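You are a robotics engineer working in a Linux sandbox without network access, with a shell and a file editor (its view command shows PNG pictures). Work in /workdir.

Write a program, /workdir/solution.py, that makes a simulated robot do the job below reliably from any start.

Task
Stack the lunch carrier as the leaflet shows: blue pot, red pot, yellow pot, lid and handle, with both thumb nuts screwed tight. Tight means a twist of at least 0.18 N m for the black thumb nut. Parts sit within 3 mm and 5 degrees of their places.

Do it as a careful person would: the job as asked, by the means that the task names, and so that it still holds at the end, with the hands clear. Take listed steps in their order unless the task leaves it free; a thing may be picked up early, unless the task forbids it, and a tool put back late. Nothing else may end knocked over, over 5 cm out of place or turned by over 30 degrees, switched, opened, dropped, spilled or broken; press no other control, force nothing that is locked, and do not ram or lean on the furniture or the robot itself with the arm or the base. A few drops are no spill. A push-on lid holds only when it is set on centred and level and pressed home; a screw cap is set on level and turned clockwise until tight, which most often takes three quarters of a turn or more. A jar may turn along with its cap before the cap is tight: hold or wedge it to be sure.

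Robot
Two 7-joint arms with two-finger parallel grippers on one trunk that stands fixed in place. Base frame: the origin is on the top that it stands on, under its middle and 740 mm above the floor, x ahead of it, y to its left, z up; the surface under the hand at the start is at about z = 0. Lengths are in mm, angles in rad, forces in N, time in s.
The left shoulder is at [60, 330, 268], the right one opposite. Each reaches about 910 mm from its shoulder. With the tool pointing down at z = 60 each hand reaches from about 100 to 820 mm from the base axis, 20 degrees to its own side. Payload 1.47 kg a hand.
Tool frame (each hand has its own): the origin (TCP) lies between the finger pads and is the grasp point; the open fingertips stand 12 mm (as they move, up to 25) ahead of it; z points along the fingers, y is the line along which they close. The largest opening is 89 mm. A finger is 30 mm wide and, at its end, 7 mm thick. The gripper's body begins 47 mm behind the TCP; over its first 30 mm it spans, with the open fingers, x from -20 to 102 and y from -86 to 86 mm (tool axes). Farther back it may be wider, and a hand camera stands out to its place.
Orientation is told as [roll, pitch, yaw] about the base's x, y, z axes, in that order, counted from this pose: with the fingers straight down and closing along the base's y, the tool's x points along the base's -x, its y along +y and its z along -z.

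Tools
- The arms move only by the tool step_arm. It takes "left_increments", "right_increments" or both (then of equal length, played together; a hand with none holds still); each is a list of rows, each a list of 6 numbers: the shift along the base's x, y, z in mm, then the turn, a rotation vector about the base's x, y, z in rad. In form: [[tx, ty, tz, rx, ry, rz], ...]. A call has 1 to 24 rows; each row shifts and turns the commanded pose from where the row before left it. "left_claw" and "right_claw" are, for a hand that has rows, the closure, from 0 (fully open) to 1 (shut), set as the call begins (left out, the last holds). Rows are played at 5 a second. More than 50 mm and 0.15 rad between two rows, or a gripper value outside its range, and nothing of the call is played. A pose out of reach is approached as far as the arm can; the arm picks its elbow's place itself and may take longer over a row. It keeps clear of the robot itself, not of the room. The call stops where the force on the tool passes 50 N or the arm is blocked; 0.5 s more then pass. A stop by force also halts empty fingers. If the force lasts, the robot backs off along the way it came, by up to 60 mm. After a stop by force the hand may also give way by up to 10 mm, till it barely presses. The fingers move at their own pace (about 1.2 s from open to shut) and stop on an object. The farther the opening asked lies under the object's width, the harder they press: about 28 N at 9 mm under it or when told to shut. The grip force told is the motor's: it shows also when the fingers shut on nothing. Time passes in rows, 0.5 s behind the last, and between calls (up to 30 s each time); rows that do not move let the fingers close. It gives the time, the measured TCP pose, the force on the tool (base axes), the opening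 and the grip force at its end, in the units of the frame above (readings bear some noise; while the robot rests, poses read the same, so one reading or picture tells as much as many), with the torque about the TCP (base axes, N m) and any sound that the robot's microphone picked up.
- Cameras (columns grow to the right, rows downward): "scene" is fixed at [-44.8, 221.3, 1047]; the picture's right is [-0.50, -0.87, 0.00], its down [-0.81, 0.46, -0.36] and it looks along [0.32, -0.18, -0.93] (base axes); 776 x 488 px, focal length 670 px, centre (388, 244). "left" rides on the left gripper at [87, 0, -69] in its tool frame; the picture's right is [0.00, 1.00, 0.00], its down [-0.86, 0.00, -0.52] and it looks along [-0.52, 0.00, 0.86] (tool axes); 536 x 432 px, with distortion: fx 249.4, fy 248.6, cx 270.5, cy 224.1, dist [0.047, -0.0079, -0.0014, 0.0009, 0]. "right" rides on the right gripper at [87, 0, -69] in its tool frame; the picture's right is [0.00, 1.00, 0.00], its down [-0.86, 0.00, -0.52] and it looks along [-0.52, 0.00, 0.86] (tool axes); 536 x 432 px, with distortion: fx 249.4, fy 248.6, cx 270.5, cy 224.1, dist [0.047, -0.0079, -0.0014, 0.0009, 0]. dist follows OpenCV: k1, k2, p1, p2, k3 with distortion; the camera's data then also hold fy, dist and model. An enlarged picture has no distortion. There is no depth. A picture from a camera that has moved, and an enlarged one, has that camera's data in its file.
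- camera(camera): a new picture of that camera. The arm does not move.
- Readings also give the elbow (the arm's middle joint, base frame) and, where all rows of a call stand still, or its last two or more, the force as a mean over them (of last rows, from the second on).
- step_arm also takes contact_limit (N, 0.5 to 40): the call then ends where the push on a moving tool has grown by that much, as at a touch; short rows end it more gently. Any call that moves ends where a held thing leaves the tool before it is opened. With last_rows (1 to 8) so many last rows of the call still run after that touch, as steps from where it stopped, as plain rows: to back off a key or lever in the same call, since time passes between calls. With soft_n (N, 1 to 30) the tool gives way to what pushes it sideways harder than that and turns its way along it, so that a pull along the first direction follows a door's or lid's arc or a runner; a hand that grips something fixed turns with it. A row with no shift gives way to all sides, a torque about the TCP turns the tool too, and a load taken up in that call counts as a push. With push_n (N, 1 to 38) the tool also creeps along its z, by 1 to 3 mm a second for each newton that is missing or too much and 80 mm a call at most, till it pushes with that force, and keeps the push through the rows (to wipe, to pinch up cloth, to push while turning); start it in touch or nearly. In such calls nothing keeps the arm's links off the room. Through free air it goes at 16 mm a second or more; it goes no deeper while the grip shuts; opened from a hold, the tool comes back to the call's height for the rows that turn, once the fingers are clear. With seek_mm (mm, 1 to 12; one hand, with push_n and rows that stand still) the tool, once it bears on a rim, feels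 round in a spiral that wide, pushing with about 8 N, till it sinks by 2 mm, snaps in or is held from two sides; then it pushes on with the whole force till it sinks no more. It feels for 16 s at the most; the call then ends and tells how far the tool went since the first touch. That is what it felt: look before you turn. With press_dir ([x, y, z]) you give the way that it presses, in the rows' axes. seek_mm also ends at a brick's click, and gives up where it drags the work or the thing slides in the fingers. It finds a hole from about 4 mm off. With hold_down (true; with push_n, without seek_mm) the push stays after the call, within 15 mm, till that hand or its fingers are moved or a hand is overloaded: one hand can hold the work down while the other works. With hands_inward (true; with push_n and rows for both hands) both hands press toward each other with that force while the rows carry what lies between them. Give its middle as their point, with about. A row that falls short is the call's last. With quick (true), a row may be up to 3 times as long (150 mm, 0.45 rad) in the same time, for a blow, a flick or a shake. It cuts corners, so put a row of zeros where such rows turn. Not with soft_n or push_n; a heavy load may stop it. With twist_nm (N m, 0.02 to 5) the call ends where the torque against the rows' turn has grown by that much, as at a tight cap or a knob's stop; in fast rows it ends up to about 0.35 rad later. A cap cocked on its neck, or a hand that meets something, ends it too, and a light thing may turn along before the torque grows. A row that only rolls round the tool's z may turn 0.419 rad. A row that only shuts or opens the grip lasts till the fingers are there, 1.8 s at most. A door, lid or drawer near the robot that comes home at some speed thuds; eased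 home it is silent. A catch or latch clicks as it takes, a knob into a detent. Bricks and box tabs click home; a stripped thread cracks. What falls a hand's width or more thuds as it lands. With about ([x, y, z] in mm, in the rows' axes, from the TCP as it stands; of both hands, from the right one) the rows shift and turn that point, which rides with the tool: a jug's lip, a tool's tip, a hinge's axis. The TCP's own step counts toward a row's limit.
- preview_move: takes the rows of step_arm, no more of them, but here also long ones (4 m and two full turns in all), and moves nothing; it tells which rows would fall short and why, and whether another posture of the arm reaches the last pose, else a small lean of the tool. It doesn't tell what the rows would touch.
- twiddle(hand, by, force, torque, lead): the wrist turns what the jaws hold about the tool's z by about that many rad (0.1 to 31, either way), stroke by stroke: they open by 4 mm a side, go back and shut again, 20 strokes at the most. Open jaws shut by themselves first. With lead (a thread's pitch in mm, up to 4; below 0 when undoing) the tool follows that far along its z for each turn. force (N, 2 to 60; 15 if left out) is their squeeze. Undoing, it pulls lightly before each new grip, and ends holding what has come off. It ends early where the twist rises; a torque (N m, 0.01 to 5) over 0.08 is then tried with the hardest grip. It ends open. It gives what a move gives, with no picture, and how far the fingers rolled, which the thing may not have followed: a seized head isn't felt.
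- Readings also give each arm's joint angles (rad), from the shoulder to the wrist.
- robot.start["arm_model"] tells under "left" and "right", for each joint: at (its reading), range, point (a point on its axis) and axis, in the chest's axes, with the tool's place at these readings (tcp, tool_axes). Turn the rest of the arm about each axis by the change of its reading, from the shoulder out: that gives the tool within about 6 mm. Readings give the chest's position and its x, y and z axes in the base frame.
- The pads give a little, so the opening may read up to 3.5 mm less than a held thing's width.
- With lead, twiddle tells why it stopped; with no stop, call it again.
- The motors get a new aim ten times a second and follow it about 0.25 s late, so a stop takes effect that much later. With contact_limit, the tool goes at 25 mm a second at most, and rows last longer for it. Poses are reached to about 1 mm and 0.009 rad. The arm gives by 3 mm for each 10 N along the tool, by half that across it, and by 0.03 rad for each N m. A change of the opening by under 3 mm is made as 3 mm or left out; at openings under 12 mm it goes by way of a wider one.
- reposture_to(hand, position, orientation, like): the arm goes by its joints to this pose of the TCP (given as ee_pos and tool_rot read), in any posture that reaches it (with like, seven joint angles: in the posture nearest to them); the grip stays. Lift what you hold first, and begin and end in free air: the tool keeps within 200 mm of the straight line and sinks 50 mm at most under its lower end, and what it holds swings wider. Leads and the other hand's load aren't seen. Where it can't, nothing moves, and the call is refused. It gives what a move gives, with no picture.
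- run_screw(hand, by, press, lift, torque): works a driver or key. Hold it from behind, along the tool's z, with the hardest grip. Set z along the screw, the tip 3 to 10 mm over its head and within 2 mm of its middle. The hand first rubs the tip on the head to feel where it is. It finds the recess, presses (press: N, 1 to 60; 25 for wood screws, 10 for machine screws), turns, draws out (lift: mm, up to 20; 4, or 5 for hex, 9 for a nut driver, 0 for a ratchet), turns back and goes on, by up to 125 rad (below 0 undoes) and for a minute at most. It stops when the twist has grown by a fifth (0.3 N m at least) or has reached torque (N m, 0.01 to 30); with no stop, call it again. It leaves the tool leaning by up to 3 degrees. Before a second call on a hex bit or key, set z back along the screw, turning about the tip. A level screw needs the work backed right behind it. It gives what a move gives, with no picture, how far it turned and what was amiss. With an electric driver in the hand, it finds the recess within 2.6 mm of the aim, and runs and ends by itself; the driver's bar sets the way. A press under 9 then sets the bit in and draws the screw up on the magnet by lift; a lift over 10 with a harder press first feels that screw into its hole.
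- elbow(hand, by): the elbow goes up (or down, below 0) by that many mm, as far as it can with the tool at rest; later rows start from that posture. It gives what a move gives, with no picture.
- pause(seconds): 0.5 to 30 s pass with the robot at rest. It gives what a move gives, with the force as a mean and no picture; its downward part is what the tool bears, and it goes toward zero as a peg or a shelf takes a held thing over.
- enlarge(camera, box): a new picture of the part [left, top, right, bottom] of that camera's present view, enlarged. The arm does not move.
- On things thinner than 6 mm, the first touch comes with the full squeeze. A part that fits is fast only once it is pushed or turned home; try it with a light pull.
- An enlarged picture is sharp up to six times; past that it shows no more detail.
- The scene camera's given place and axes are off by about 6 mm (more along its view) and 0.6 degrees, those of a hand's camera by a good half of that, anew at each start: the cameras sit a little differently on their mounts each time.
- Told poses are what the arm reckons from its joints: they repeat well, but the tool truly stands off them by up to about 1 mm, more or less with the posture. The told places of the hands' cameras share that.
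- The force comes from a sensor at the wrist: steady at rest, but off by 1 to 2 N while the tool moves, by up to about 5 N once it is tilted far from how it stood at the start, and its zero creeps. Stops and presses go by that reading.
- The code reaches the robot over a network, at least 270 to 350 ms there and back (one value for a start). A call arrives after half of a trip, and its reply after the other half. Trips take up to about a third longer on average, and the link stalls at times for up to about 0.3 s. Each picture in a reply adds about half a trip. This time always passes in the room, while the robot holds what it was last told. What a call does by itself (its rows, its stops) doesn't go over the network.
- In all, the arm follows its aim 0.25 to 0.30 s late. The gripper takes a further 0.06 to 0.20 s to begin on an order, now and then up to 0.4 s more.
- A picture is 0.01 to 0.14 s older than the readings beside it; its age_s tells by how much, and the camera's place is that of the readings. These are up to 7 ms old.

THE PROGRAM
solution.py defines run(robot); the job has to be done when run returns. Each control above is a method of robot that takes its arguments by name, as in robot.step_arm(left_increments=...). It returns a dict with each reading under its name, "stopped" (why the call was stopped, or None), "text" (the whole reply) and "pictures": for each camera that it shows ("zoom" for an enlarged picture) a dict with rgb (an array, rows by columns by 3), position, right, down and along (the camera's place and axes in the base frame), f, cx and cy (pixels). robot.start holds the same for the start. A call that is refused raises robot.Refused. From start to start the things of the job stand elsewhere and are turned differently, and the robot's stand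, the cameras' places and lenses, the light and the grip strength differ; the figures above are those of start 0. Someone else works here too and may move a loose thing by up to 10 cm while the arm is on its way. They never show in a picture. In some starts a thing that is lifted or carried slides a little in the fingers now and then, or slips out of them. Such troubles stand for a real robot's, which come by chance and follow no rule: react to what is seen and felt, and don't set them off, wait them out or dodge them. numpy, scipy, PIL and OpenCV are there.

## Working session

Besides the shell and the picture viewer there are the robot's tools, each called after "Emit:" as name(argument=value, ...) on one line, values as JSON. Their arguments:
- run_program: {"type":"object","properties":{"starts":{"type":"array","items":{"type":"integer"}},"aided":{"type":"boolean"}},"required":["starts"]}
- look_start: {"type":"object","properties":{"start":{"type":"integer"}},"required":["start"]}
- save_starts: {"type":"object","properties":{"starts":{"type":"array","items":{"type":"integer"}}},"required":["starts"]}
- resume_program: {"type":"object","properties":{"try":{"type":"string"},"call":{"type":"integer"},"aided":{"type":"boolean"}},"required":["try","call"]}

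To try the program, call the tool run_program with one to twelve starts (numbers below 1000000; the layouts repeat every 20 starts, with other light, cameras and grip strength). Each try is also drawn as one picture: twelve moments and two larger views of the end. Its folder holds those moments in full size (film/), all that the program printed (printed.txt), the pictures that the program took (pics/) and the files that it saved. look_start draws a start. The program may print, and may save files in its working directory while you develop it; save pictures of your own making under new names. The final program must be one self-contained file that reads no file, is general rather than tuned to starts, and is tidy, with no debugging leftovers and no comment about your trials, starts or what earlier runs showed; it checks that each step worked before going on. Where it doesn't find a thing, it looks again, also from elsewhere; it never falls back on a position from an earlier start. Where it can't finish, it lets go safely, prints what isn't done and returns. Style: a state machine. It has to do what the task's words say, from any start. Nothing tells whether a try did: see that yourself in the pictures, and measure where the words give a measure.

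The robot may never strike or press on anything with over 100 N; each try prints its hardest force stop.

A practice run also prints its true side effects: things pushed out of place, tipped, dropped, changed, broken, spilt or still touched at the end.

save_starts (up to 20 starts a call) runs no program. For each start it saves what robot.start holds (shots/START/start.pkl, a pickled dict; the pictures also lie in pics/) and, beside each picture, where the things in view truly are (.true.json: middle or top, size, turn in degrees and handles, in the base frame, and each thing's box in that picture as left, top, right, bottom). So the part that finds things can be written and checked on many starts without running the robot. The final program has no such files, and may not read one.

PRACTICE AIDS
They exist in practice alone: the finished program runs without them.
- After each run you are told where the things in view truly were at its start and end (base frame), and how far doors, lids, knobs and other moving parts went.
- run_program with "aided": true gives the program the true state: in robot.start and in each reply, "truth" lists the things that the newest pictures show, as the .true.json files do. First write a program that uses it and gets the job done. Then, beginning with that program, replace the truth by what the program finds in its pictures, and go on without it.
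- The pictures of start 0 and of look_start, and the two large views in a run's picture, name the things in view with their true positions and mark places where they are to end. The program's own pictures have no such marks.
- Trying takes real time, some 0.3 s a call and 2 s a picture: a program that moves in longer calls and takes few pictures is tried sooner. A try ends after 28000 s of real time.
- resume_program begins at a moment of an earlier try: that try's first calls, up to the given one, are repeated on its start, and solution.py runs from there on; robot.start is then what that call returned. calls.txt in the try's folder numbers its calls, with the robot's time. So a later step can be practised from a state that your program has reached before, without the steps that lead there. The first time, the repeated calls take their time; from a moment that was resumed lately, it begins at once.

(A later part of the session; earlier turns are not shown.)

```bash
cd /workdir && wc -l src/*.py dev/*.py && cat src/a_geometry.py src/b_shapes.py
```

```text
    75 src/a_geometry.py
   213 src/b_shapes.py
   220 src/c_vision.py
   228 src/d_arm.py
    88 src/e_parts.py
   557 src/f_job.py
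    27 dev/base0.py
    88 dev/debug.py
    11 dev/draw.py
    99 dev/geo.py
  1381 dev/lib.py
    11 dev/mont.py
    19 dev/montage.py
   584 dev/survey_solution.py
    14 dev/t_cal.py
    19 dev/t_feat.py
    27 dev/t_feat2.py
    14 dev/t_grasp.py
    20 dev/t_survey.py
    19 dev/t_tray.py
    30 dev/x_flip.py
    17 dev/x_nut.py
    12 dev/x_nut2.py
    16 dev/x_probe.py
    13 dev/x_reach.py
    29 dev/x_topple.py
  3831 total
"""Stack the lunch carrier: blue pot, red pot, yellow pot, lid, handle and two thumb nuts.

Things are found and measured by fitting edge models to the hand cameras' pictures. The
camera of the carrying hand sees both the part and the rods, so that each part is aimed
relative to the rods and not by dead reckoning. A state machine takes the parts in turn.
Lengths are in mm, angles in rad, poses are 4 x 4 matrices.
"""
import math
from collections import Counter, namedtuple
from contextlib import suppress
from itertools import product

import cv2
import numpy as np
from scipy.spatial.transform import Rotation

# ------------------------------------------------------------------------------------ poses

inverse = np.linalg.inv
length = np.linalg.norm
FINGERS_DOWN = np.diag([-1.0, 1.0, -1.0, 1.0])


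def rigid(x=0.0, y=0.0, z=0.0, rx=0.0, ry=0.0, rz=0.0):
    """The pose with this place and this rotation vector."""
    pose = np.eye(4)
    pose[:3, :3] = Rotation.from_rotvec([rx, ry, rz]).as_matrix()
    pose[:3, 3] = x, y, z
    return pose


def numbers(pose):
    """Place and rotation vector of a pose: the inverse of rigid."""
    return np.r_[pose[:3, 3], Rotation.from_matrix(pose[:3, :3]).as_rotvec()]


def increment(start, goal):
    """Shift and turn, in the base's axes, that lead from one pose to another."""
    return np.r_[goal[:3, 3] - start[:3, 3], numbers(goal @ inverse(start))[3:]]


def apply(pose, points):
    return np.asarray(points, float) @ pose[:3, :3].T + pose[:3, 3]


def at_height(pose, z):
    return rigid(z=z - pose[2, 3]) @ pose


def wrap(angle):
    return (angle + math.pi) % math.tau - math.pi


def yaw_of(pose):
    """The turn about the vertical of a roughly upright pose."""
    return math.atan2(pose[1, 0] - pose[0, 1], pose[0, 0] + pose[1, 1])


def tilt_of(pose):
    return math.acos(min(1.0, abs(pose[2, 2])))


def levelled(pose):
    return rigid(*pose[:3, 3], rz=yaw_of(pose))


def apart(a, b):
    """The level distance between two poses."""
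    return length(a[:2, 3] - b[:2, 3])


def tool_pose(place, yaw, pitch=0.0):
    return rigid(*place, rz=yaw) @ rigid(ry=pitch) @ FINGERS_DOWN


# ----------------------------------------------------------------------------------- shapes

ROD_X = 74.0
ROD_TOP = 176.6
POT_HEIGHT = 44.0
POT_WALL = 54.0
NUT_HEIGHT, NUT_MIDDLE = 15.0, 9.3
TOPPLED = math.radians(95)
TRAY_FLOOR = 5.0
TRAY_HALF = np.array([150.0, 130.0])
SIDES = (1, -1)


def arc(x, z, radius, count, about=0.0, half=math.pi, near=False):
    """Edge samples of a level arc: rows of point, tangent and the way it must face."""
    angle = about + half * ((2 * np.arange(count) + 1) / count - 1)
    out = np.c_[np.cos(angle), np.sin(angle), np.zeros(count)]
    return np.c_[[x, 0, z] + radius * out, np.cross([0, 0, 1], out), out * near]


def line(start, end, count, facing=(0, 0, 0)):
    """Edge samples of a straight edge."""
    way = np.subtract(end, start)
    points = start + np.outer((np.arange(count) + 0.5) / count, way)
    return np.c_[points, np.tile(np.r_[way / length(way), facing], (count, 1))]


def hidden(points, eye, solids):
    """Which points lie behind upright cylinders, given as x, y, radius, bottom, top."""
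    ray = eye - points
    rise = np.where(abs(ray[:, 2]) < 1e-6, 1e-6, ray[:, 2])
    covered = np.zeros(len(points), bool)
    for x, y, radius, bottom, top in solids:
        enter, leave = np.clip(np.sort([(z - points[:, 2]) / rise for z in (bottom, top)], 0), 0, 1)
        off = points[:, :2] - (x, y)
        nearest = np.clip(-(off * ray[:, :2]).sum(1) / (ray[:, :2] ** 2 + 1e-9).sum(1), enter, leave)
        covered |= (leave > enter) & (length(off + nearest[:, None] * ray[:, :2], axis=1) < radius)
    return covered


class Shape:
    """Edge model of a thing, with the origin under its middle and x along its length.

    top: the edges that lie in about one level plane; the thing is first sought by them.
    edges: its other sharp edges. posts: cylinders (x, radius, bottom, top, samples) that
    show an outline. solids: cylinders that hide what lies behind them. bores: holes
    (x, radius, bottom, top) whose lower edge shows through them. turns: in how many steps
    it is sought through half a turn.
    """

    def __init__(self, top, edges=(), posts=(), solids=(), turns=1, bores=()):
        self.top = np.vstack(top)
        self.edges = np.vstack([*top, *edges])
        self.posts, self.solids, self.bores = list(posts), list(solids), bores
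        self.yaws = np.arange(turns) * math.pi / turns
        self.reach = length(self.edges[:, :2], axis=1).max()
        self.centre = np.array([0, 0, (self.edges[:, 2].min() + self.edges[:, 2].max()) / 2])

    def standing(self, off, height=3.0):
        """The spread of the pose of this thing on a level surface, if its edges are so far off."""
        return np.array([off, off, height, 0.002, 0.002, off / self.reach])

    def held(self):
        """The spread of the pose of this thing in the fingers, where it may slide."""
        return np.array([3, 3, 4, 0.07, 0.07, 3 / self.reach])

    def raised(self, z):
        """The same shape, standing so much higher."""
        lift = np.r_[0, 0, z, np.zeros(6)]
        return Shape([self.top + lift], [self.edges[len(self.top):] + lift],
                     [(x, radius, bottom + z, top + z, count) for x, radius, bottom, top, count in self.posts],
                     [(x, y, radius, bottom + z, top + z) for x, y, radius, bottom, top in self.solids])

    def seen_from(self, eye):
        """Points and tangents of the edges that show from a place in the thing's frame."""
        edges = [self.edges]
        for x, radius, bottom, top, count in self.posts:
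            bearing = math.atan2(eye[1], eye[0] - x)
            aside = math.acos(radius / max(radius, math.hypot(eye[0] - x, eye[1])))
            for angle in (bearing + aside, bearing - aside):
                foot = [x + radius * math.cos(angle), radius * math.sin(angle)]
                edges.append(line(foot + [bottom], foot + [top], count))
        edges = np.vstack(edges)
        points, facing = edges[:, :3], edges[:, 6:]
        sight = (eye - points) / length(eye - points, axis=1, keepdims=True)
        edges = edges[(~facing.any(1) | ((facing * sight).sum(1) > 0.15)) & ~hidden(points, eye, self.solids)]
        for x, radius, bottom, top in self.bores:
            lower = arc(x, bottom, radius, 36)
            exits = lower[:, :2] + (eye[:2] - lower[:, :2]) * (top - bottom) / (eye[2] - bottom)
            edges = np.vstack([edges, lower[length(exits - (x, 0), axis=1) < radius - 0.8]])
        return edges[:, :3], edges[:, 3:6]


class Tipped(Shape):
    """A shape turned about its x by an angle, with the point at middle on its z axis at this height."""

    def __init__(self, shape, angle, middle, height, solids, turns):
        self.upright, self.pose = shape, rigid(z=height, rx=angle) @ rigid(z=-middle)
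        points, tangents = self.seen_from(np.array([0, 0, 400]))
        super().__init__([np.c_[points, tangents, 0 * points]], solids=solids, turns=turns)
        self.yaws = np.r_[self.yaws, self.yaws + math.pi]

    def seen_from(self, eye):
        points, tangents = self.upright.seen_from(apply(inverse(self.pose), eye))
        return apply(self.pose, points), tangents @ self.pose[:3, :3].T


def eyelet(side, radius, hole, bottom, top):
    """Upper edges and lower edge of a ring that goes over a rod."""
    x, outward = side * ROD_X, math.acos(side)
    return ([arc(x, top, radius, 26, outward, 2.15), arc(x, top, hole, 20)],
            [arc(x, bottom, radius, 14, outward, 2.15, near=True)])


def pot_shape():
    top = [arc(0, POT_HEIGHT, 55.45, 70), arc(0, POT_HEIGHT, 52.3, 70)]
    edges, solids = [arc(0, 4.5, 56, 50, near=True)], [(0, 0, 55.0, 4.5, 43)]
    for side in SIDES:
        upper, lower = eyelet(side, 11.0, 4.0, 32.5, 39.5)
        top += upper + [line([side * 57, y, 39.5], [side * 65, y, 39.5], 4) for y in (8, -8)]
        edges += lower
        solids += [(side * ROD_X, 0, 10.4, 33, 39), (side * 61, 0, 7.6, 33, 39)]
    return Shape(top, edges, [(0, 56, 6, 41, 6)], solids, turns=36)


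def lid_shape():
    return Shape([arc(0, 8.1, 56, 110)], [arc(0, 30.8, 12.8, 36), arc(0, 17.5, 12.8, 24, near=True)],
                 [(0, 12.8, 19, 29, 4)], [(0, 0, 12.2, 10, 30), (0, 0, 55.4, 5, 7.6)])


def handle_shape():
    top, edges, solids = [], [], []
    for side in SIDES:
        upper, lower = eyelet(side, 11.4, 4.2, 30.3, 36.1)
        top += upper + [line([side * 38, y, 36], [side * 64, y, 36], 12) for y in (9.7, -9.7)]
        edges += lower + [arc(side * ROD_X, 0, 7.8, 14, near=True)]
        edges += [line([-30, side * 9.7, 36], [30, side * 9.7, 36], 10),
                  line([-62, side * 9.7, 30.1], [62, side * 9.7, 30.1], 20, (0, side, 0))]
        edges += [line([side * x, -6, 71.2], [side * x, 6, 71.2], 7) for x in (32.3, 34.6)]
        for y in (6.85, -6.85):
            edges += [line([side * 34.8, y, 39], [side * 34.8, y, 70], 14, (side, 0, 0)),
                      line([side * 32.4, y, 71.2], [side * 34.5, y, 71.2], 6)]
        solids += [(side * ROD_X, 0, 10.8, 31, 35.4), (side * ROD_X, 0, 7.2, 0, 31)]
        solids += [(side * 33.3, y, 1.2, 36, 70.5) for y in np.linspace(-5.4, 5.4, 7)]
    solids += [(x, 0, 8.5, 55, 70) for x in range(-24, 25, 6)]
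    solids += [(x, 0, 9.0, 31, 35) for x in range(-63, 64, 7)]
    return Shape(top, edges, [(side * ROD_X, 7.8, 1, 29, 7) for side in SIDES], solids, turns=60,
                 bores=[(side * ROD_X, 4.4, 0, 36.1) for side in SIDES])


def toppled_handle_shape():
    plates = [line([side * x, 6.85, 38], [side * x, 6.85, 70], 14) for side in SIDES for x in (32.3, 34.6)]
    solids = [(x, -5, 14, 0, 22) for x in range(-75, 76, 15)] + [(x, -25, 12, 0, 20) for x in (-25, 0, 25)]
    return Tipped(Shape([HANDLE.edges], plates, HANDLE.posts, HANDLE.solids), TOPPLED, 36, 11.2,
                  solids + [(side * ROD_X, y, 8, 0, 22) for side in SIDES for y in (15, 28)], turns=60)


def lobes(z, count, near=False):
    """Edge samples of a nut's wavy rim."""
    out, along, facing = np.split(arc(0, 0, 1, count, near=near), 3, axis=1)
    phase = 10 * np.arctan2(out[:, 1:2], out[:, :1])
    radius = 13.45 + 0.45 * np.cos(phase)
    way = radius * along - 4.5 * np.sin(phase) * out
    return np.c_[radius * out + [0, 0, z], way / length(way, axis=1, keepdims=True), facing]


def nut_shape():
    return Shape([lobes(14.8, 80), arc(0, NUT_HEIGHT, 3.26, 20)], [lobes(3.6, 60, near=True)],
                 solids=[(0, 0, 12.4, 3.6, 14.5)], turns=20)


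def tipped_nut_shape(angle, height):
    edges = [lobes(14.8, 60), lobes(3.6, 60), arc(0, 0.2, 9.6, 60), arc(0, 0, 4.3, 24), arc(0, NUT_HEIGHT, 3.26, 20)]
    solids = [(0, 0, 12.6, 3.9, 14.5), (0, 0, 9.0, 0.5, 4)]
    return Tipped(Shape(edges, (), [(0, 13.7, 4, 14.5, 10), (0, 9.6, 0.5, 3.5, 3)], solids), angle, NUT_MIDDLE, height,
                  [(0, 0, 14, 0, 2 * height)], turns=12)


def frame_shape():
    top, edges, posts = [], [], []
    for side in SIDES:
        top += [arc(0, 5.8, 60, 40, side * math.pi / 2, 1.35),
                line([side * 83.7, -10, 5.8], [side * 83.7, 10, 5.8], 7)]
        top += [line([side * 60, y, 5.8], [side * 83, y, 5.8], 8) for y in (11.4, -11.4)]
        edges += [arc(side * ROD_X, ROD_TOP, 2.0, 10)]
        posts += [(side * ROD_X, 2.9, 20, 153, 36), (side * ROD_X, 2.9, 157, 174.5, 12)]
    return Shape(top, edges, posts, [(side * ROD_X, 0, 2.6, 0, 175) for side in SIDES], turns=36)


def tray_shape():
    def border(inset, z):
        x, y = TRAY_HALF - inset
        return ([line([18 - x, side * y, z], [x - 18, side * y, z], 40) for side in SIDES]
                + [line([side * x, 18 - y, z], [side * x, y - 18, z], 36) for side in SIDES])

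    return Shape(border(1, 16), border(4.5, 16) + border(6, TRAY_FLOOR), turns=90)


def tray_rim():
    """The rim of the tray, as a row of upright cylinders."""
    corners = [arc(0, 0, 18, 5, math.atan2(y, x), math.pi / 4)[:, :2] + (x, y) * (TRAY_HALF - 19)
               for x, y in product(SIDES, SIDES)]
    return [(*point * (1 - 2 / TRAY_HALF), 3.5, 0, 17) for point in np.vstack([TRAY.top[:, :2], *corners])]


POT, LID, HANDLE, NUT = pot_shape(), lid_shape(), handle_shape(), nut_shape()
TOPPLED_HANDLE = toppled_handle_shape()
NUT_ON_SIDE, NUT_ON_HEAD = tipped_nut_shape(math.pi / 2, 13.2), tipped_nut_shape(math.pi, 5.7)
FRAME, TRAY = frame_shape(), tray_shape()
TRAY_RIM = tray_rim()
HANDLE_PEGS = [(side * ROD_X, 0, 3.5, 0, 20) for side in SIDES]
```

```bash
cd /workdir && cat src/c_vision.py
```

```text
# ----------------------------------------------------------------------------------- vision

EDGE_BINS = 12
Fit = namedtuple("Fit", "pose score shown")


class EdgeMap:
    """Thin edges of a picture, sorted by their direction, for matching a model against."""

    def __init__(self, image):
        gx, gy = (cv2.Sobel(image, cv2.CV_32F, dx, 1 - dx, scale=0.25) for dx in (1, 0))
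        xx, yy, xy = (gx * gx).sum(2), (gy * gy).sum(2), (gx * gy).sum(2)
        angle = 0.5 * np.arctan2(2 * xy, xx - yy)
        size = np.sqrt(0.5 * (xx + yy + np.hypot(xx - yy, 2 * xy)))
        rows, columns = np.indices(size.shape, np.float32)
        strength = edge_strength(size, image.mean(2))
        for side in SIDES:
            strength *= size >= cv2.remap(size, columns + side * np.cos(angle), rows + side * np.sin(angle),
                                          cv2.INTER_LINEAR)
        bins = np.arange(EDGE_BINS, dtype=np.float32)[:, None, None] * math.pi / EDGE_BINS
        self.thin = strength * np.exp(4 * (np.cos(2 * (angle - bins)) - 1))
        self.widened = {}

    def within(self, pixels):
        """The edges widened by so many pixels; clutter, with edges of all directions, counts less."""
        pixels = 1.4 ** round(math.log(max(pixels, 1.0), 1.4))
        if pixels not in self.widened:
            wide = np.minimum(1, [cv2.GaussianBlur(m, (0, 0), pixels) * 2.5 * pixels for m in self.thin])
            self.widened[pixels] = wide - 0.7 * wide.mean(0)
        return self.widened[pixels]


def edge_strength(gradient, brightness):
    contrast = (gradient / (brightness + 30)) ** 2
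    return contrast / (contrast + 0.045 ** 2)


def direction_bins(tangents):
    normal = np.arctan2(tangents[..., 0], -tangents[..., 1])
    return np.round(normal * EDGE_BINS / math.pi).astype(int) % EDGE_BINS


def sample(image, pixels):
    pixels = pixels.astype(np.float32)
    return cv2.remap(image, pixels[..., 0], pixels[..., 1], cv2.INTER_LINEAR, borderMode=cv2.BORDER_REPLICATE)


class View:
    """A picture free of distortion, its camera's pose, and the solids that block the sight."""

    def __init__(self, picture, camera, blockers=()):
        self.rgb = cv2.GaussianBlur(picture["rgb"].astype(np.float32), (0, 0), 0.9)
        self.image = 2 * self.rgb - self.rgb.mean(2, keepdims=True)
        self.camera, self.blockers = camera, list(blockers)
        self.focal = picture["f"]
        self.centre = np.array([picture["cx"], picture["cy"]]) - 0.5
        self.limit = np.array(self.image.shape[1::-1]) - 1
        self.edges = EdgeMap(self.image)

    def pixels(self, local):
        """Where points in the camera's frame show."""
        return self.focal * local[..., :2] / np.maximum(local[..., 2:], 1.0) + self.centre

    def shows(self, points, blockers=()):
        """Which points of the base frame lie in the picture and in clear sight."""
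        pixels = self.pixels(apply(inverse(self.camera), points))
        clear = ((pixels > 3) & (pixels < self.limit - 3)).all(1)
        for pose, solids in [*self.blockers, *blockers]:
            back = inverse(pose)
            clear &= ~hidden(apply(back, points), apply(back, self.camera[:3, 3]), solids)
        return clear

    def colours(self, points):
        return sample(self.rgb, self.pixels(apply(inverse(self.camera), points))[None])[0]

    def outline(self, shape, pose, blockers, camera=None):
        """The shape's edges in sight: points in its frame and the camera's, tangents in the picture."""
        to_camera = inverse(self.camera if camera is None else camera) @ pose
        points, tangents = shape.seen_from(inverse(to_camera)[:3, 3])
        clear = self.shows(apply(pose, points), blockers)
        local, way = apply(to_camera, points[clear]), tangents[clear] @ to_camera[:3, :3].T
        flat = way[:, :2] - local[:, :2] / local[:, 2:] * way[:, 2:]
        return points[clear], local, flat / (length(flat, axis=1, keepdims=True) + 1e-9)

    def agreement(self, shape, pose, trials, tolerance, blockers=()):
        """For each trial change of the pose, how well each edge sample lies on a picture's edge."""
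        points, local, tangents = self.outline(shape, pose, blockers)
        if not len(points):
            return np.zeros((len(trials), 0))
        to_camera = inverse(self.camera) @ pose
        axes = (to_camera[:3, :3] @ Rotation.from_rotvec(trials[:, 3:]).as_matrix()).astype(np.float32)
        places = apply(to_camera, shape.centre + trials[:, :3]).astype(np.float32)
        moved = (points - shape.centre).astype(np.float32) @ axes.transpose(0, 2, 1) + places[:, None]
        pixels = np.clip(self.pixels(moved) + 0.5, 0, self.limit).astype(int)
        edges = self.edges.within(tolerance * self.focal / np.median(local[:, 2]))
        return edges[direction_bins(tangents), pixels[..., 1], pixels[..., 0]]

    def edge_offsets(self, local, tangents, reach):
        """How many pixels across each sample the nearest good edge lies, and a weight for it."""
        normals = np.c_[-tangents[:, 1], tangents[:, 0]]
        steps = np.arange(-int(3 * reach) - 3, int(3 * reach) + 4)
        across = self.pixels(local)[:, None] + steps[:, None] * normals[:, None]
        profile = sum(sample(self.image, across + along * tangents[:, None]) for along in (-1.5, 0, 1.5)) / 3
        slope = length(profile[:, 2:] - profile[:, :-2], axis=2)
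        before, here, after = slope[:, :-2], slope[:, 1:-1], slope[:, 2:]
        peaks = edge_strength(here / 2, profile[:, 2:-2].mean(2)) * ((here >= before) & (here > after))
        offsets = steps[2:-2] + np.clip(0.5 * (before - after) / np.minimum(before - 2 * here + after, -1e-6), -1, 1)
        weights = peaks * np.exp(-0.5 * (offsets / reach) ** 2)
        best = np.arange(len(local)), weights.argmax(1)
        return normals, offsets[best], weights[best] / reach ** 2


def nudged(shape, pose, change):
    """The pose changed by a shift and a turn about the shape's centre, in its own axes."""
    return pose @ rigid(*shape.centre) @ rigid(*change) @ rigid(*-shape.centre)


def assess(shape, views, pose, blockers=(), tolerance=0.5):
    found = np.hstack([view.agreement(shape, pose, np.zeros((1, 6)), tolerance, blockers) for view in views])
    return Fit(pose, found.mean() if found.size else 0.0, found.size)


def search(shape, views, pose, spread, blockers, random):
    """Random search, from coarse to fine; each round draws as the best of the last lay."""
    travel = max(spread[:3].max(), spread[3:].max() * shape.reach)
    scale, mix = 1.0, np.diag(spread)
    while scale * travel > 0.25:
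        trials = np.vstack([np.zeros(6), random.normal(size=(1500, 6)) @ mix])
        tolerance = max(0.3, 0.25 * scale * travel)
        found = sum(view.agreement(shape, pose, trials, tolerance, blockers).sum(1) for view in views)
        best = trials[np.argsort(-found)[:50]]
        pose = nudged(shape, pose, best[0])
        scale *= 0.7
        mix = np.linalg.cholesky(np.cov(best.T) + np.diag(0.15 * scale * spread) ** 2).T
    return pose


def refine(shape, views, pose, prior, spread, blockers=(), mount_spread=None, first_cameras=None):
    """Least squares on the edges, held to a prior pose by the spread.

    With mount_spread, an error of the camera's mount, common to all views, is fitted too.
    Gives the pose and that error.
    """
    wobble = [0.2] * 3 + [0.0005] * 3
    spreads = np.r_[spread, np.full(6, 1e-6) if mount_spread is None else mount_spread, wobble * len(views)]
    state = np.zeros((2 + len(views), 6))
    centred = rigid(*shape.centre)
    state[0] = numbers(inverse(prior @ centred) @ pose @ centred)
    for index, camera in enumerate(first_cameras or ()):
        state[2 + index] = numbers(inverse(views[index].camera) @ camera)
    for reach in (0.9, 0.7, 0.55, 0.45, 0.35, 0.3, 0.25, 0.25):
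        pose = nudged(shape, prior, state[0])
        normal, pull = np.diag(spreads ** -2.0), -state.ravel() * spreads ** -2.0
        for index, view in enumerate(views):
            camera = view.camera @ rigid(*(state[1] + state[2 + index]))
            points, local, tangents = view.outline(shape, pose, blockers, camera)
            if not len(points):
                continue
            pixels = max(1.0, reach * view.focal / np.median(local[:, 2]))
            normals, offsets, weights = view.edge_offsets(local, tangents, pixels)
            gain = np.c_[normals, -(normals * local[:, :2]).sum(1) / local[:, 2]] * view.focal / local[:, 2:]
            own = gain @ camera[:3, :3].T @ pose[:3, :3]
            slopes = np.zeros((len(points), *state.shape))
            slopes[:, 0] = np.c_[own, np.cross(points - shape.centre, own)]
            slopes[:, 1] = slopes[:, 2 + index] = -np.c_[gain, np.cross(local, gain)]
            slopes = slopes.reshape(len(points), -1)
            normal += slopes.T @ (slopes * weights[:, None])
            pull += slopes.T @ (weights * offsets)
        state += np.linalg.solve(normal, pull).reshape(state.shape)
    return nudged(shape, prior, state[0]), state[1]


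def measure(shape, views, guess, spread, blockers=(), tries=4):
    """Fit a shape to pictures, from a guess that is off by about the spread."""
    fits = []
    for seed in range(tries):
        pose = search(shape, views, guess, spread, blockers, np.random.default_rng(seed))
        pose, _ = refine(shape, views, pose, guess, spread, blockers)
        fits.append(assess(shape, views, pose, blockers))
    return max(fits, key=lambda fit: fit.score * math.sqrt(fit.shown))


def candidates(shape, view, foot, count):
    """The likeliest poses of a shape that stands at this height anywhere in the picture."""
    cell, half = 1.5, 240
    level = foot + np.median(shape.top[:, 2])
    eye, along = view.camera[:3, 3], view.camera[:3, 2]
    corner = (eye + along * (level - eye[2]) / along[2])[:2] - cell * half
    rows, columns = np.indices((2 * half, 2 * half))
    ground = np.dstack([corner[0] + cell * columns, corner[1] + cell * rows, np.full(rows.shape, level)])
    pixels = view.pixels(apply(inverse(view.camera), ground))
    inside = ((pixels > 2) & (pixels < view.limit - 2)).all(2)
    margin = int(shape.reach / cell) + 2
    edges = EdgeMap(sample(view.image, pixels)).within(1.4) * inside
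    edges = np.pad(edges, ((0, 0), (margin, margin), (margin, margin)))
    best, best_yaw = np.full((half, half), -1.0), np.zeros((half, half))
    for yaw in shape.yaws:
        turn = rigid(rz=yaw)
        cells = np.round(apply(turn, shape.top[:, :3])[:, :2] / cell).astype(int) + margin
        votes = sum(edges[direction, v:v + 2 * half:2, u:u + 2 * half:2]
                    for (u, v), direction in zip(cells, direction_bins(apply(turn, shape.top[:, 3:6]))))
        best_yaw[votes > best] = yaw
        best = np.maximum(best, votes)
    poses = []
    for _ in range(count):
        row, column = np.unravel_index(best.argmax(), best.shape)
        poses.append(rigid(*ground[2 * row, 2 * column, :2], foot, rz=best_yaw[row, column]))
        best[max(0, row - 6):row + 7, max(0, column - 6):column + 7] = -1
    return poses


def calibrate(shape, views, guess):
    """Fit a standing shape and the error of the camera's mount to views from several sides."""
    spread = np.array([5.0, 5.0, 5.0, 0.008, 0.008, 0.03])
    singles = [measure(shape, [view], guess, spread).pose for view in views]
    cameras = [guess @ inverse(single) @ view.camera for single, view in zip(singles, views)]
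    pose, error = refine(shape, views, guess, guess, shape.standing(10, 5), (), [3, 3, 6] + [0.007] * 3, cameras)
    return pose, rigid(*error)
```

```bash
cd /workdir && cat src/d_arm.py src/e_parts.py
```

```text
# ------------------------------------------------------------------------------------- arms

CAMERA_MOUNT = np.array([[0, -0.8557, -0.5174, 86.9], [1, 0, 0, 0], [0, -0.5174, 0.8557, -70.0], [0, 0, 0, 1]])
WIDEST = 89.0
TRAVEL_HEIGHT, CLEAR_HEIGHT = 300.0, 225.0
BRISK = 45.0
STILL = [0.0] * 6
DOWN = [0, 0, -1]
EASY_POSTURE = [-0.5, -0.7, 0.0, 2.2, 0.0, 1.5, -2.0]


class Setback(Exception):
    """A step did not work out."""


def closure(opening):
    return float(np.clip(1 - opening / WIDEST, 0, 1))


def fingertip(opening):
    """How far the fingertips stand ahead of the TCP."""
    return float(np.interp(opening, [0, 25, 50, 70, WIDEST], [25, 24.5, 22, 18, 12]))


def behind(pose, distance):
    """The tool's pose so far back along its fingers."""
    return pose @ rigid(z=-distance)


def hand_points(opening):
    """Points on the outside of the fingers, the gripper's body and its camera."""
    half, tip = opening / 2, fingertip(opening)
    points = [(x, side * (half + out), z) for side in SIDES for x in (-13, -6, 0, 6, 13)
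              for out, z in ((0, tip), (7, tip), (9, tip - 15), (22, tip - 32), (42, -47))]
    body = [(x, y) for x in (45, 80, 118) for y in (-60, -30, 0, 30, 60)] + [(-60, 0), (-42, 42), (-42, -42)]
    return np.array(points + [(x, y, z) for x, y in body for z in range(-45, -300, -35) if x > 0 or z < -77])


def clearance(points, obstacles):
    """The least distance of points from obstacles, each a pose and its upright cylinders."""
    gaps = [np.inf]
    for pose, solids in obstacles:
        local, (x, y, radius, _, top) = apply(inverse(pose), points)[:, :, None], np.transpose(solids)
        gaps.append(np.maximum(np.hypot(local[:, 0] - x, local[:, 1] - y) - radius, local[:, 2] - top).min())
    return min(gaps)


class Arm:
    """One arm with its gripper and its camera."""

    def __init__(self, robot, name):
        self.robot, self.name = robot, name
        self.side = 1 if name == "left" else -1
        model = robot.start["arm_model"][name]
        shoulder, elbow, wrist, flange = (np.array(model["point"][joint]) for joint in (0, 3, 4, 6))
        self.shoulder = shoulder + robot.start["chest position"]
        self.span = 0.97 * (length(elbow - shoulder) + length(wrist - elbow))
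        fingers = (model["tcp"] - flange) / length(model["tcp"] - flange)
        self.wrist_back, self.wrist_aside = (model["tcp"] - wrist) @ fingers, length(np.cross(flange - wrist, fingers))
        lens = robot.start["pictures"][name]
        self.focal, self.centre = lens["f"], np.array([lens["cx"], lens["cy"]])
        self.frame_size = np.array(lens["rgb"].shape[1::-1])
        self.mount_error, self.camera_shift = np.eye(4), np.eye(4)
        self.calibrated = False
        self.take(robot.start)
        forward = apply(inverse(self.pose), lens["position"])[2] - CAMERA_MOUNT[2, 3]
        self.mount = CAMERA_MOUNT @ rigid(z=forward / CAMERA_MOUNT[2, 2])

    def take(self, reply):
        """Keep a reply's readings."""
        roll, pitch, yaw = reply[f"{self.name}_tool_rot"]
        self.pose = rigid(*reply[f"{self.name}_ee_pos"], rz=yaw) @ rigid(ry=pitch) @ rigid(rx=roll) @ FINGERS_DOWN
        self.opening = reply[f"{self.name}_opening"]
        self.twist = reply[f"{self.name}_ft_torque"][2]
        _, _, self.swivel, _, _, _, self.wrist = reply[f"{self.name}_joint angles"]
        return reply

    def is_at(self, goal):
        error = increment(self.pose, goal)
        return length(error[:3]) < 4.5 and length(error[3:]) < 0.035

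    def azimuth(self, pose):
        x, y, _ = pose[:3, 3] - self.shoulder
        return math.atan2(y, x)

    def distance(self, pose):
        return length(pose[:2, 3] - self.shoulder[:2])

    def stretch(self, pose):
        """By how much a pose lies beyond the arm's easy reach."""
        x, y, z = apply(inverse(behind(pose, self.wrist_back)), self.shoulder)
        return math.hypot(math.hypot(x, y) - self.wrist_aside, z) - self.span

    def drawn_in(self, pose):
        """The pose, brought toward the shoulder till it is in reach."""
        for _ in range(3):
            pose = rigid(*(self.shoulder - pose[:3, 3])[:2] * max(0.0, self.stretch(pose)) / self.distance(pose)) @ pose
        return pose

    def wrist_at(self, pose):
        """About where the last joint stands at a pose; its range ends a little short of pi."""
        return wrap(self.side * (yaw_of(pose @ FINGERS_DOWN) - self.azimuth(pose)) - math.pi)

    def strain(self, pose):
        """A cost for a pose near the end of the wrist's range, near the shoulder or far from it."""
        wrist, cramp = abs(self.wrist_at(pose)), 205 - self.distance(behind(pose, self.wrist_back))
        return wrist + 100 * max(0.0, wrist - 2.5) + max(0.0, cramp) + 3 * max(0.0, self.stretch(pose))

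    def rows(self, waypoints, step, swing=0.14):
        """Rows along straight lines, turning the way round that the wrist's range allows."""
        rows, start = [], self.pose
        wrist = self.wrist + wrap(self.wrist_at(start) - self.wrist)
        for goal in waypoints:
            ends = [pose @ FINGERS_DOWN for pose in (start, goal)]
            yaws = [yaw_of(pose) for pose in ends]
            leans = [numbers(rigid(rz=-yaw) @ pose)[3:] for yaw, pose in zip(yaws, ends)]
            turn, sweep = wrap(yaws[1] - yaws[0]), self.azimuth(goal) - self.azimuth(start)
            if abs(wrist + self.side * (turn - sweep)) > math.pi + 0.25 and abs(turn) > 0.3:
                turn -= math.copysign(math.tau, turn)
            wrist += self.side * (turn - sweep)
            shift, lean = goal[:3, 3] - start[:3, 3], leans[1] - leans[0]
            count = math.ceil(max(length(shift) / step, math.hypot(turn, length(lean)) / swing, 1))
            poses = [rigid(*(start[:3, 3] + part * shift), rz=yaws[0] + part * turn)
                     @ rigid(0, 0, 0, *(leans[0] + part * lean)) for part in np.linspace(0, 1, count + 1)]
            rows += [increment(a, b).tolist() for a, b in zip(poses, poses[1:])]
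            start = goal
        return rows

    def play(self, rows, opening=None, **options):
        """Play rows; tells whether they ran to their end."""
        if opening is not None:
            options[f"{self.name}_claw"] = closure(opening)
        for first in range(0, len(rows), 24):
            reply = self.robot.step_arm(**{f"{self.name}_increments": rows[first:first + 24]}, **options)
            if self.take(reply)["stopped"]:
                return False
        return True

    def move(self, *waypoints, step=BRISK, opening=None, **options):
        """Go through the waypoints, gently once they lead down among the things; tells whether it got there."""
        rows = self.rows(waypoints, step)
        rises = np.array(rows)[:, 2]
        wary = (self.pose[2, 3] + rises.cumsum() < CLEAR_HEIGHT) & (rises < 1) & (step == BRISK)
        brisk = wary.argmax() if wary.any() else len(rows)
        return (self.play(rows[:brisk], opening, **options) and self.play(rows[brisk:], opening, contact_limit=8)
                and self.is_at(waypoints[-1]))

    def home_in(self, goal):
        """Go to a pose close by, making up for how far the tool lands beside it."""
        for _ in range(3):
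            error = increment(self.pose, goal)
            if length(error[:2]) > 0.35 or length(error[3:]) > 0.006:
                self.move(goal, step=5)

    def reaches(self, *waypoints):
        rows = self.rows(waypoints, 150, 0.5)
        return "every row is in reach" in self.robot.preview_move(**{f"{self.name}_increments": rows})["text"]

    def roll(self, angle, rows, opening=None, **options):
        """Turn the upright tool clockwise, as seen from above, after setting the fingers."""
        turn = [0.0] * 5 + [-angle / rows]
        return self.play([STILL] * (opening is not None) + [turn] * rows, opening, **options)

    def route(self, goal, height=TRAVEL_HEIGHT):
        """Waypoints that lead to a pose over everything on the table."""
        return [self.drawn_in(at_height(pose, max(height, pose[2, 3]))) for pose in (self.pose, goal)] + [goal]

    def over(self, pose, height):
        """The pose at this height from which the hand comes down: along its fingers, unless they lean far."""
        rise = max(0.0, height - pose[2, 3])
        return self.drawn_in(at_height(behind(pose, rise if tilt_of(pose) < 0.6 else min(rise, 50)), pose[2, 3] + rise))

    def withdrawn(self):
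        return self.over(self.pose, 250)

    def park(self):
        return self.move(*self.route(tool_pose((300, self.side * 480, 340), self.side * 1.5)))

    def straighten(self, may_tip):
        """Undo a swing of the elbow, which would cut the reach short."""
        with suppress(self.robot.Refused):
            if abs(self.swivel) > 0.6:
                self.take(self.robot.elbow(hand=self.name, by=400))
            if abs(self.swivel) > 1.1 and may_tip and self.park():
                self.take(self.robot.reposture_to(hand=self.name, position=self.pose[:3, 3].tolist(), like=EASY_POSTURE,
                                                  orientation=[0.0, 0.0, yaw_of(self.pose @ FINGERS_DOWN)]))

    def grip(self, opening):
        self.play([STILL], opening)

    def holds(self, width):
        return abs(self.opening - width) < 4

    def finger_solids(self):
        """The fingers as cylinders that block the camera's sight, with their pose."""
        half, tip = self.opening / 2, fingertip(self.opening)
        solids = [(x, side * (half + 5.5), 6.0, -20, tip + 2) for side in SIDES for x in (-12, -6, 0, 6, 12)]
        solids += [(x, side * (half + 13), 12.0, -45, 8) for side in SIDES for x in (-9, 0, 9)]
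        solids += [(0, side * (half / 2 + y), 18.0, -60, -22) for side in SIDES for y in (28, 42)]
        return self.pose, solids

    def camera(self):
        return self.pose @ self.mount @ self.mount_error

    def viewpoint(self, target, yaw, pitch, distance):
        """The tool's pose from which the camera sees a point, just clear of the fingers."""
        sight = self.mount[:3, 3] + distance * np.array([-0.40, 0, 0.917])
        return self.drawn_in(rigid(*target) @ tool_pose((0, 0, 0), yaw, pitch) @ rigid(*-sight))

    def picture(self, box):
        """A view of a part of the camera's field, placed in the frame that the arm moves in."""
        picture = self.robot.enlarge(camera=self.name, box=[int(edge) for edge in box])["pictures"]["zoom"]
        told = np.eye(4)
        axes = np.c_[picture["right"], picture["down"], picture["along"]]
        told[:3, :3], told[:3, 3] = Rotation.from_matrix(axes).as_matrix(), picture["position"]
        return View(picture, self.camera_shift @ told @ self.mount_error, [self.finger_solids()])

    def look(self, points, margin=12.0):
        """A view that just takes in these points and a margin round them."""
        local = apply(inverse(self.camera()), points)
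        depth = np.maximum(local[:, 2:], 20.0)
        low, high = (self.centre + self.focal * (local[:, :2] + side * margin) / depth for side in (-1, 1))
        low, high = np.clip(low.min(0), 0, self.frame_size), np.clip(high.max(0), 0, self.frame_size)
        half = self.frame_size / 2 * np.clip(((high - low) / self.frame_size).max(), 1 / 6, 1)
        middle = np.clip((low + high) / 2, half, self.frame_size - half)
        return self.picture(np.r_[middle - half, middle + half])


# ------------------------------------------------------------------------------------ parts

# A tool pose in the part's frame, the fingers' opening on their way to it, and what it is
# worse than the best.
Grasp = namedtuple("Grasp", "pose opening penalty")
# width: what the fingers read when they hold it. top: the height of what they hold it by.
# entry: the height at which a rod enters it.
Kind = namedtuple("Kind", "shape grasps width top entry")
# seat: its pose in the finished carrier. twist: what a nut has to bear, in N m.
Part = namedtuple("Part", "name kind seat twist", defaults=[0.0])

SNUG, TIGHT_ENOUGH, TIGHT = 0.12, 0.2, 0.26
HALF_TURNS = (0.0, math.pi)
ALL_ROUND = np.arange(30) * math.tau / 30


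def nut_grasps():
    """Upright if it may be, leaning near the arm's base, off-centre near a rim.

    Those with no opening press on its top, to draw it out of a corner.
    """
    grasps = []
    for yaw, lean in product(ALL_ROUND, (0, 0.3, -0.3, 0.5, -0.5)):
        for shift in (0, 4, -4):
            tips = tool_pose((0, 0, 3 + 11 * abs(lean)), yaw, lean) @ rigid(shift + 12 * lean)
            grasps.append(Grasp(behind(tips, 24.5), 36, 20 * abs(lean) + abs(shift)))
        tips = tool_pose((0, 0, NUT_HEIGHT), yaw, lean) @ rigid(11 * np.sign(lean))
        grasps.append(Grasp(behind(tips, fingertip(0)), 0, 20 * abs(lean) + 25))
    return grasps


POTS = Kind(POT, [Grasp(tool_pose((0, side * POT_WALL, 49.5), yaw), 24, 0) for side in SIDES for yaw in HALF_TURNS],
            width=6.8, top=POT_HEIGHT, entry=32.5)
LIDS = Kind(LID, [Grasp(tool_pose((0, 0, 42), yaw), 48, 0) for yaw in ALL_ROUND], width=26, top=31, entry=0)
HANDLES = Kind(HANDLE, [Grasp(tool_pose((0, 0, 63), yaw), 42, 0) for yaw in HALF_TURNS], width=17.5, top=63, entry=0)
NUTS = Kind(NUT, nut_grasps(), width=26.5, top=NUT_HEIGHT, entry=0)

# A nut that is tightened alone tips the stack, so the first is left snug till the second is tight.
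PARTS = [Part("blue pot", POTS, rigid(z=6)), Part("red pot", POTS, rigid(z=46)), Part("yellow pot", POTS, rigid(z=86)),
         Part("lid", LIDS, rigid(z=124.5)), Part("handle", HANDLES, rigid(z=126)),
         Part("nut", NUTS, rigid(ROD_X, 0, 162), SNUG), Part("nut", NUTS, rigid(-ROD_X, 0, 162), TIGHT),
         Part("nut", NUTS, rigid(ROD_X, 0, 162), TIGHT)]


def carrier_shape(parts):
    """The frame with these parts on it; it is first sought by the uppermost."""
    layers = [FRAME] + [part.kind.shape.raised(part.seat[2, 3]) for part in parts if part.kind is not NUTS]
    return Shape([layers[-1].top], [layers[-1].edges[len(layers[-1].top):]] + [layer.edges for layer in layers[-3:-1]],
                 sum((layer.posts for layer in layers), []), sum((layer.solids for layer in layers), []), turns=45)


def ring_colours(view, pose, radius, z):
    return view.colours(apply(pose, arc(0, z, radius, 40)[:, :3])) + 5


def brightness(view, pose, radius, z):
    return np.median(ring_colours(view, pose, radius, z).mean(1))


def name_of(shape, view, fit):
    """What a fitted shape is, going by its edges and its colours; None if it is nothing."""
    pose = fit.pose
    if shape is POT and fit.score > 0.38:
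        red, green, blue = np.vstack([ring_colours(view, pose, 51, 38), ring_colours(view, pose, 52, 30)]).T
        shares = {"blue pot": 2 * np.mean(blue > red), "red pot": np.mean(green < 0.5 * red),
                  "yellow pot": np.mean((green > 0.62 * red) & (blue < 0.55 * green))}
        return max(shares, key=shares.get)
    if shape is LID and fit.score > 0.5 and brightness(view, pose, 7, 31) < 0.75 * brightness(view, pose, 45, 8):
        return "lid"
    if shape is HANDLE and fit.score > 0.42:
        return "handle"
    if shape is NUT and fit.score > 0.38 and brightness(view, pose, 1, 15) < 0.9 * brightness(view, pose, 8, 15):
        return "nut"
    return None


def sightings(shape, view, foot, blockers=()):
    """Fits of a standing shape of which most is in the picture, the best first and none twice."""
    fits = [measure(shape, [view], pose, shape.standing(2.5), blockers, tries=1)
            for pose in candidates(shape, view, foot, 5)]
    kept = []
    for fit in sorted(fits, key=lambda fit: -fit.score):
        whole = len(shape.seen_from(apply(inverse(fit.pose), view.camera[:3, 3]))[0])
        if fit.shown > 0.65 * whole and all(apart(fit.pose, other.pose) > 20 for other in kept):
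            kept.append(fit)
    return kept
```

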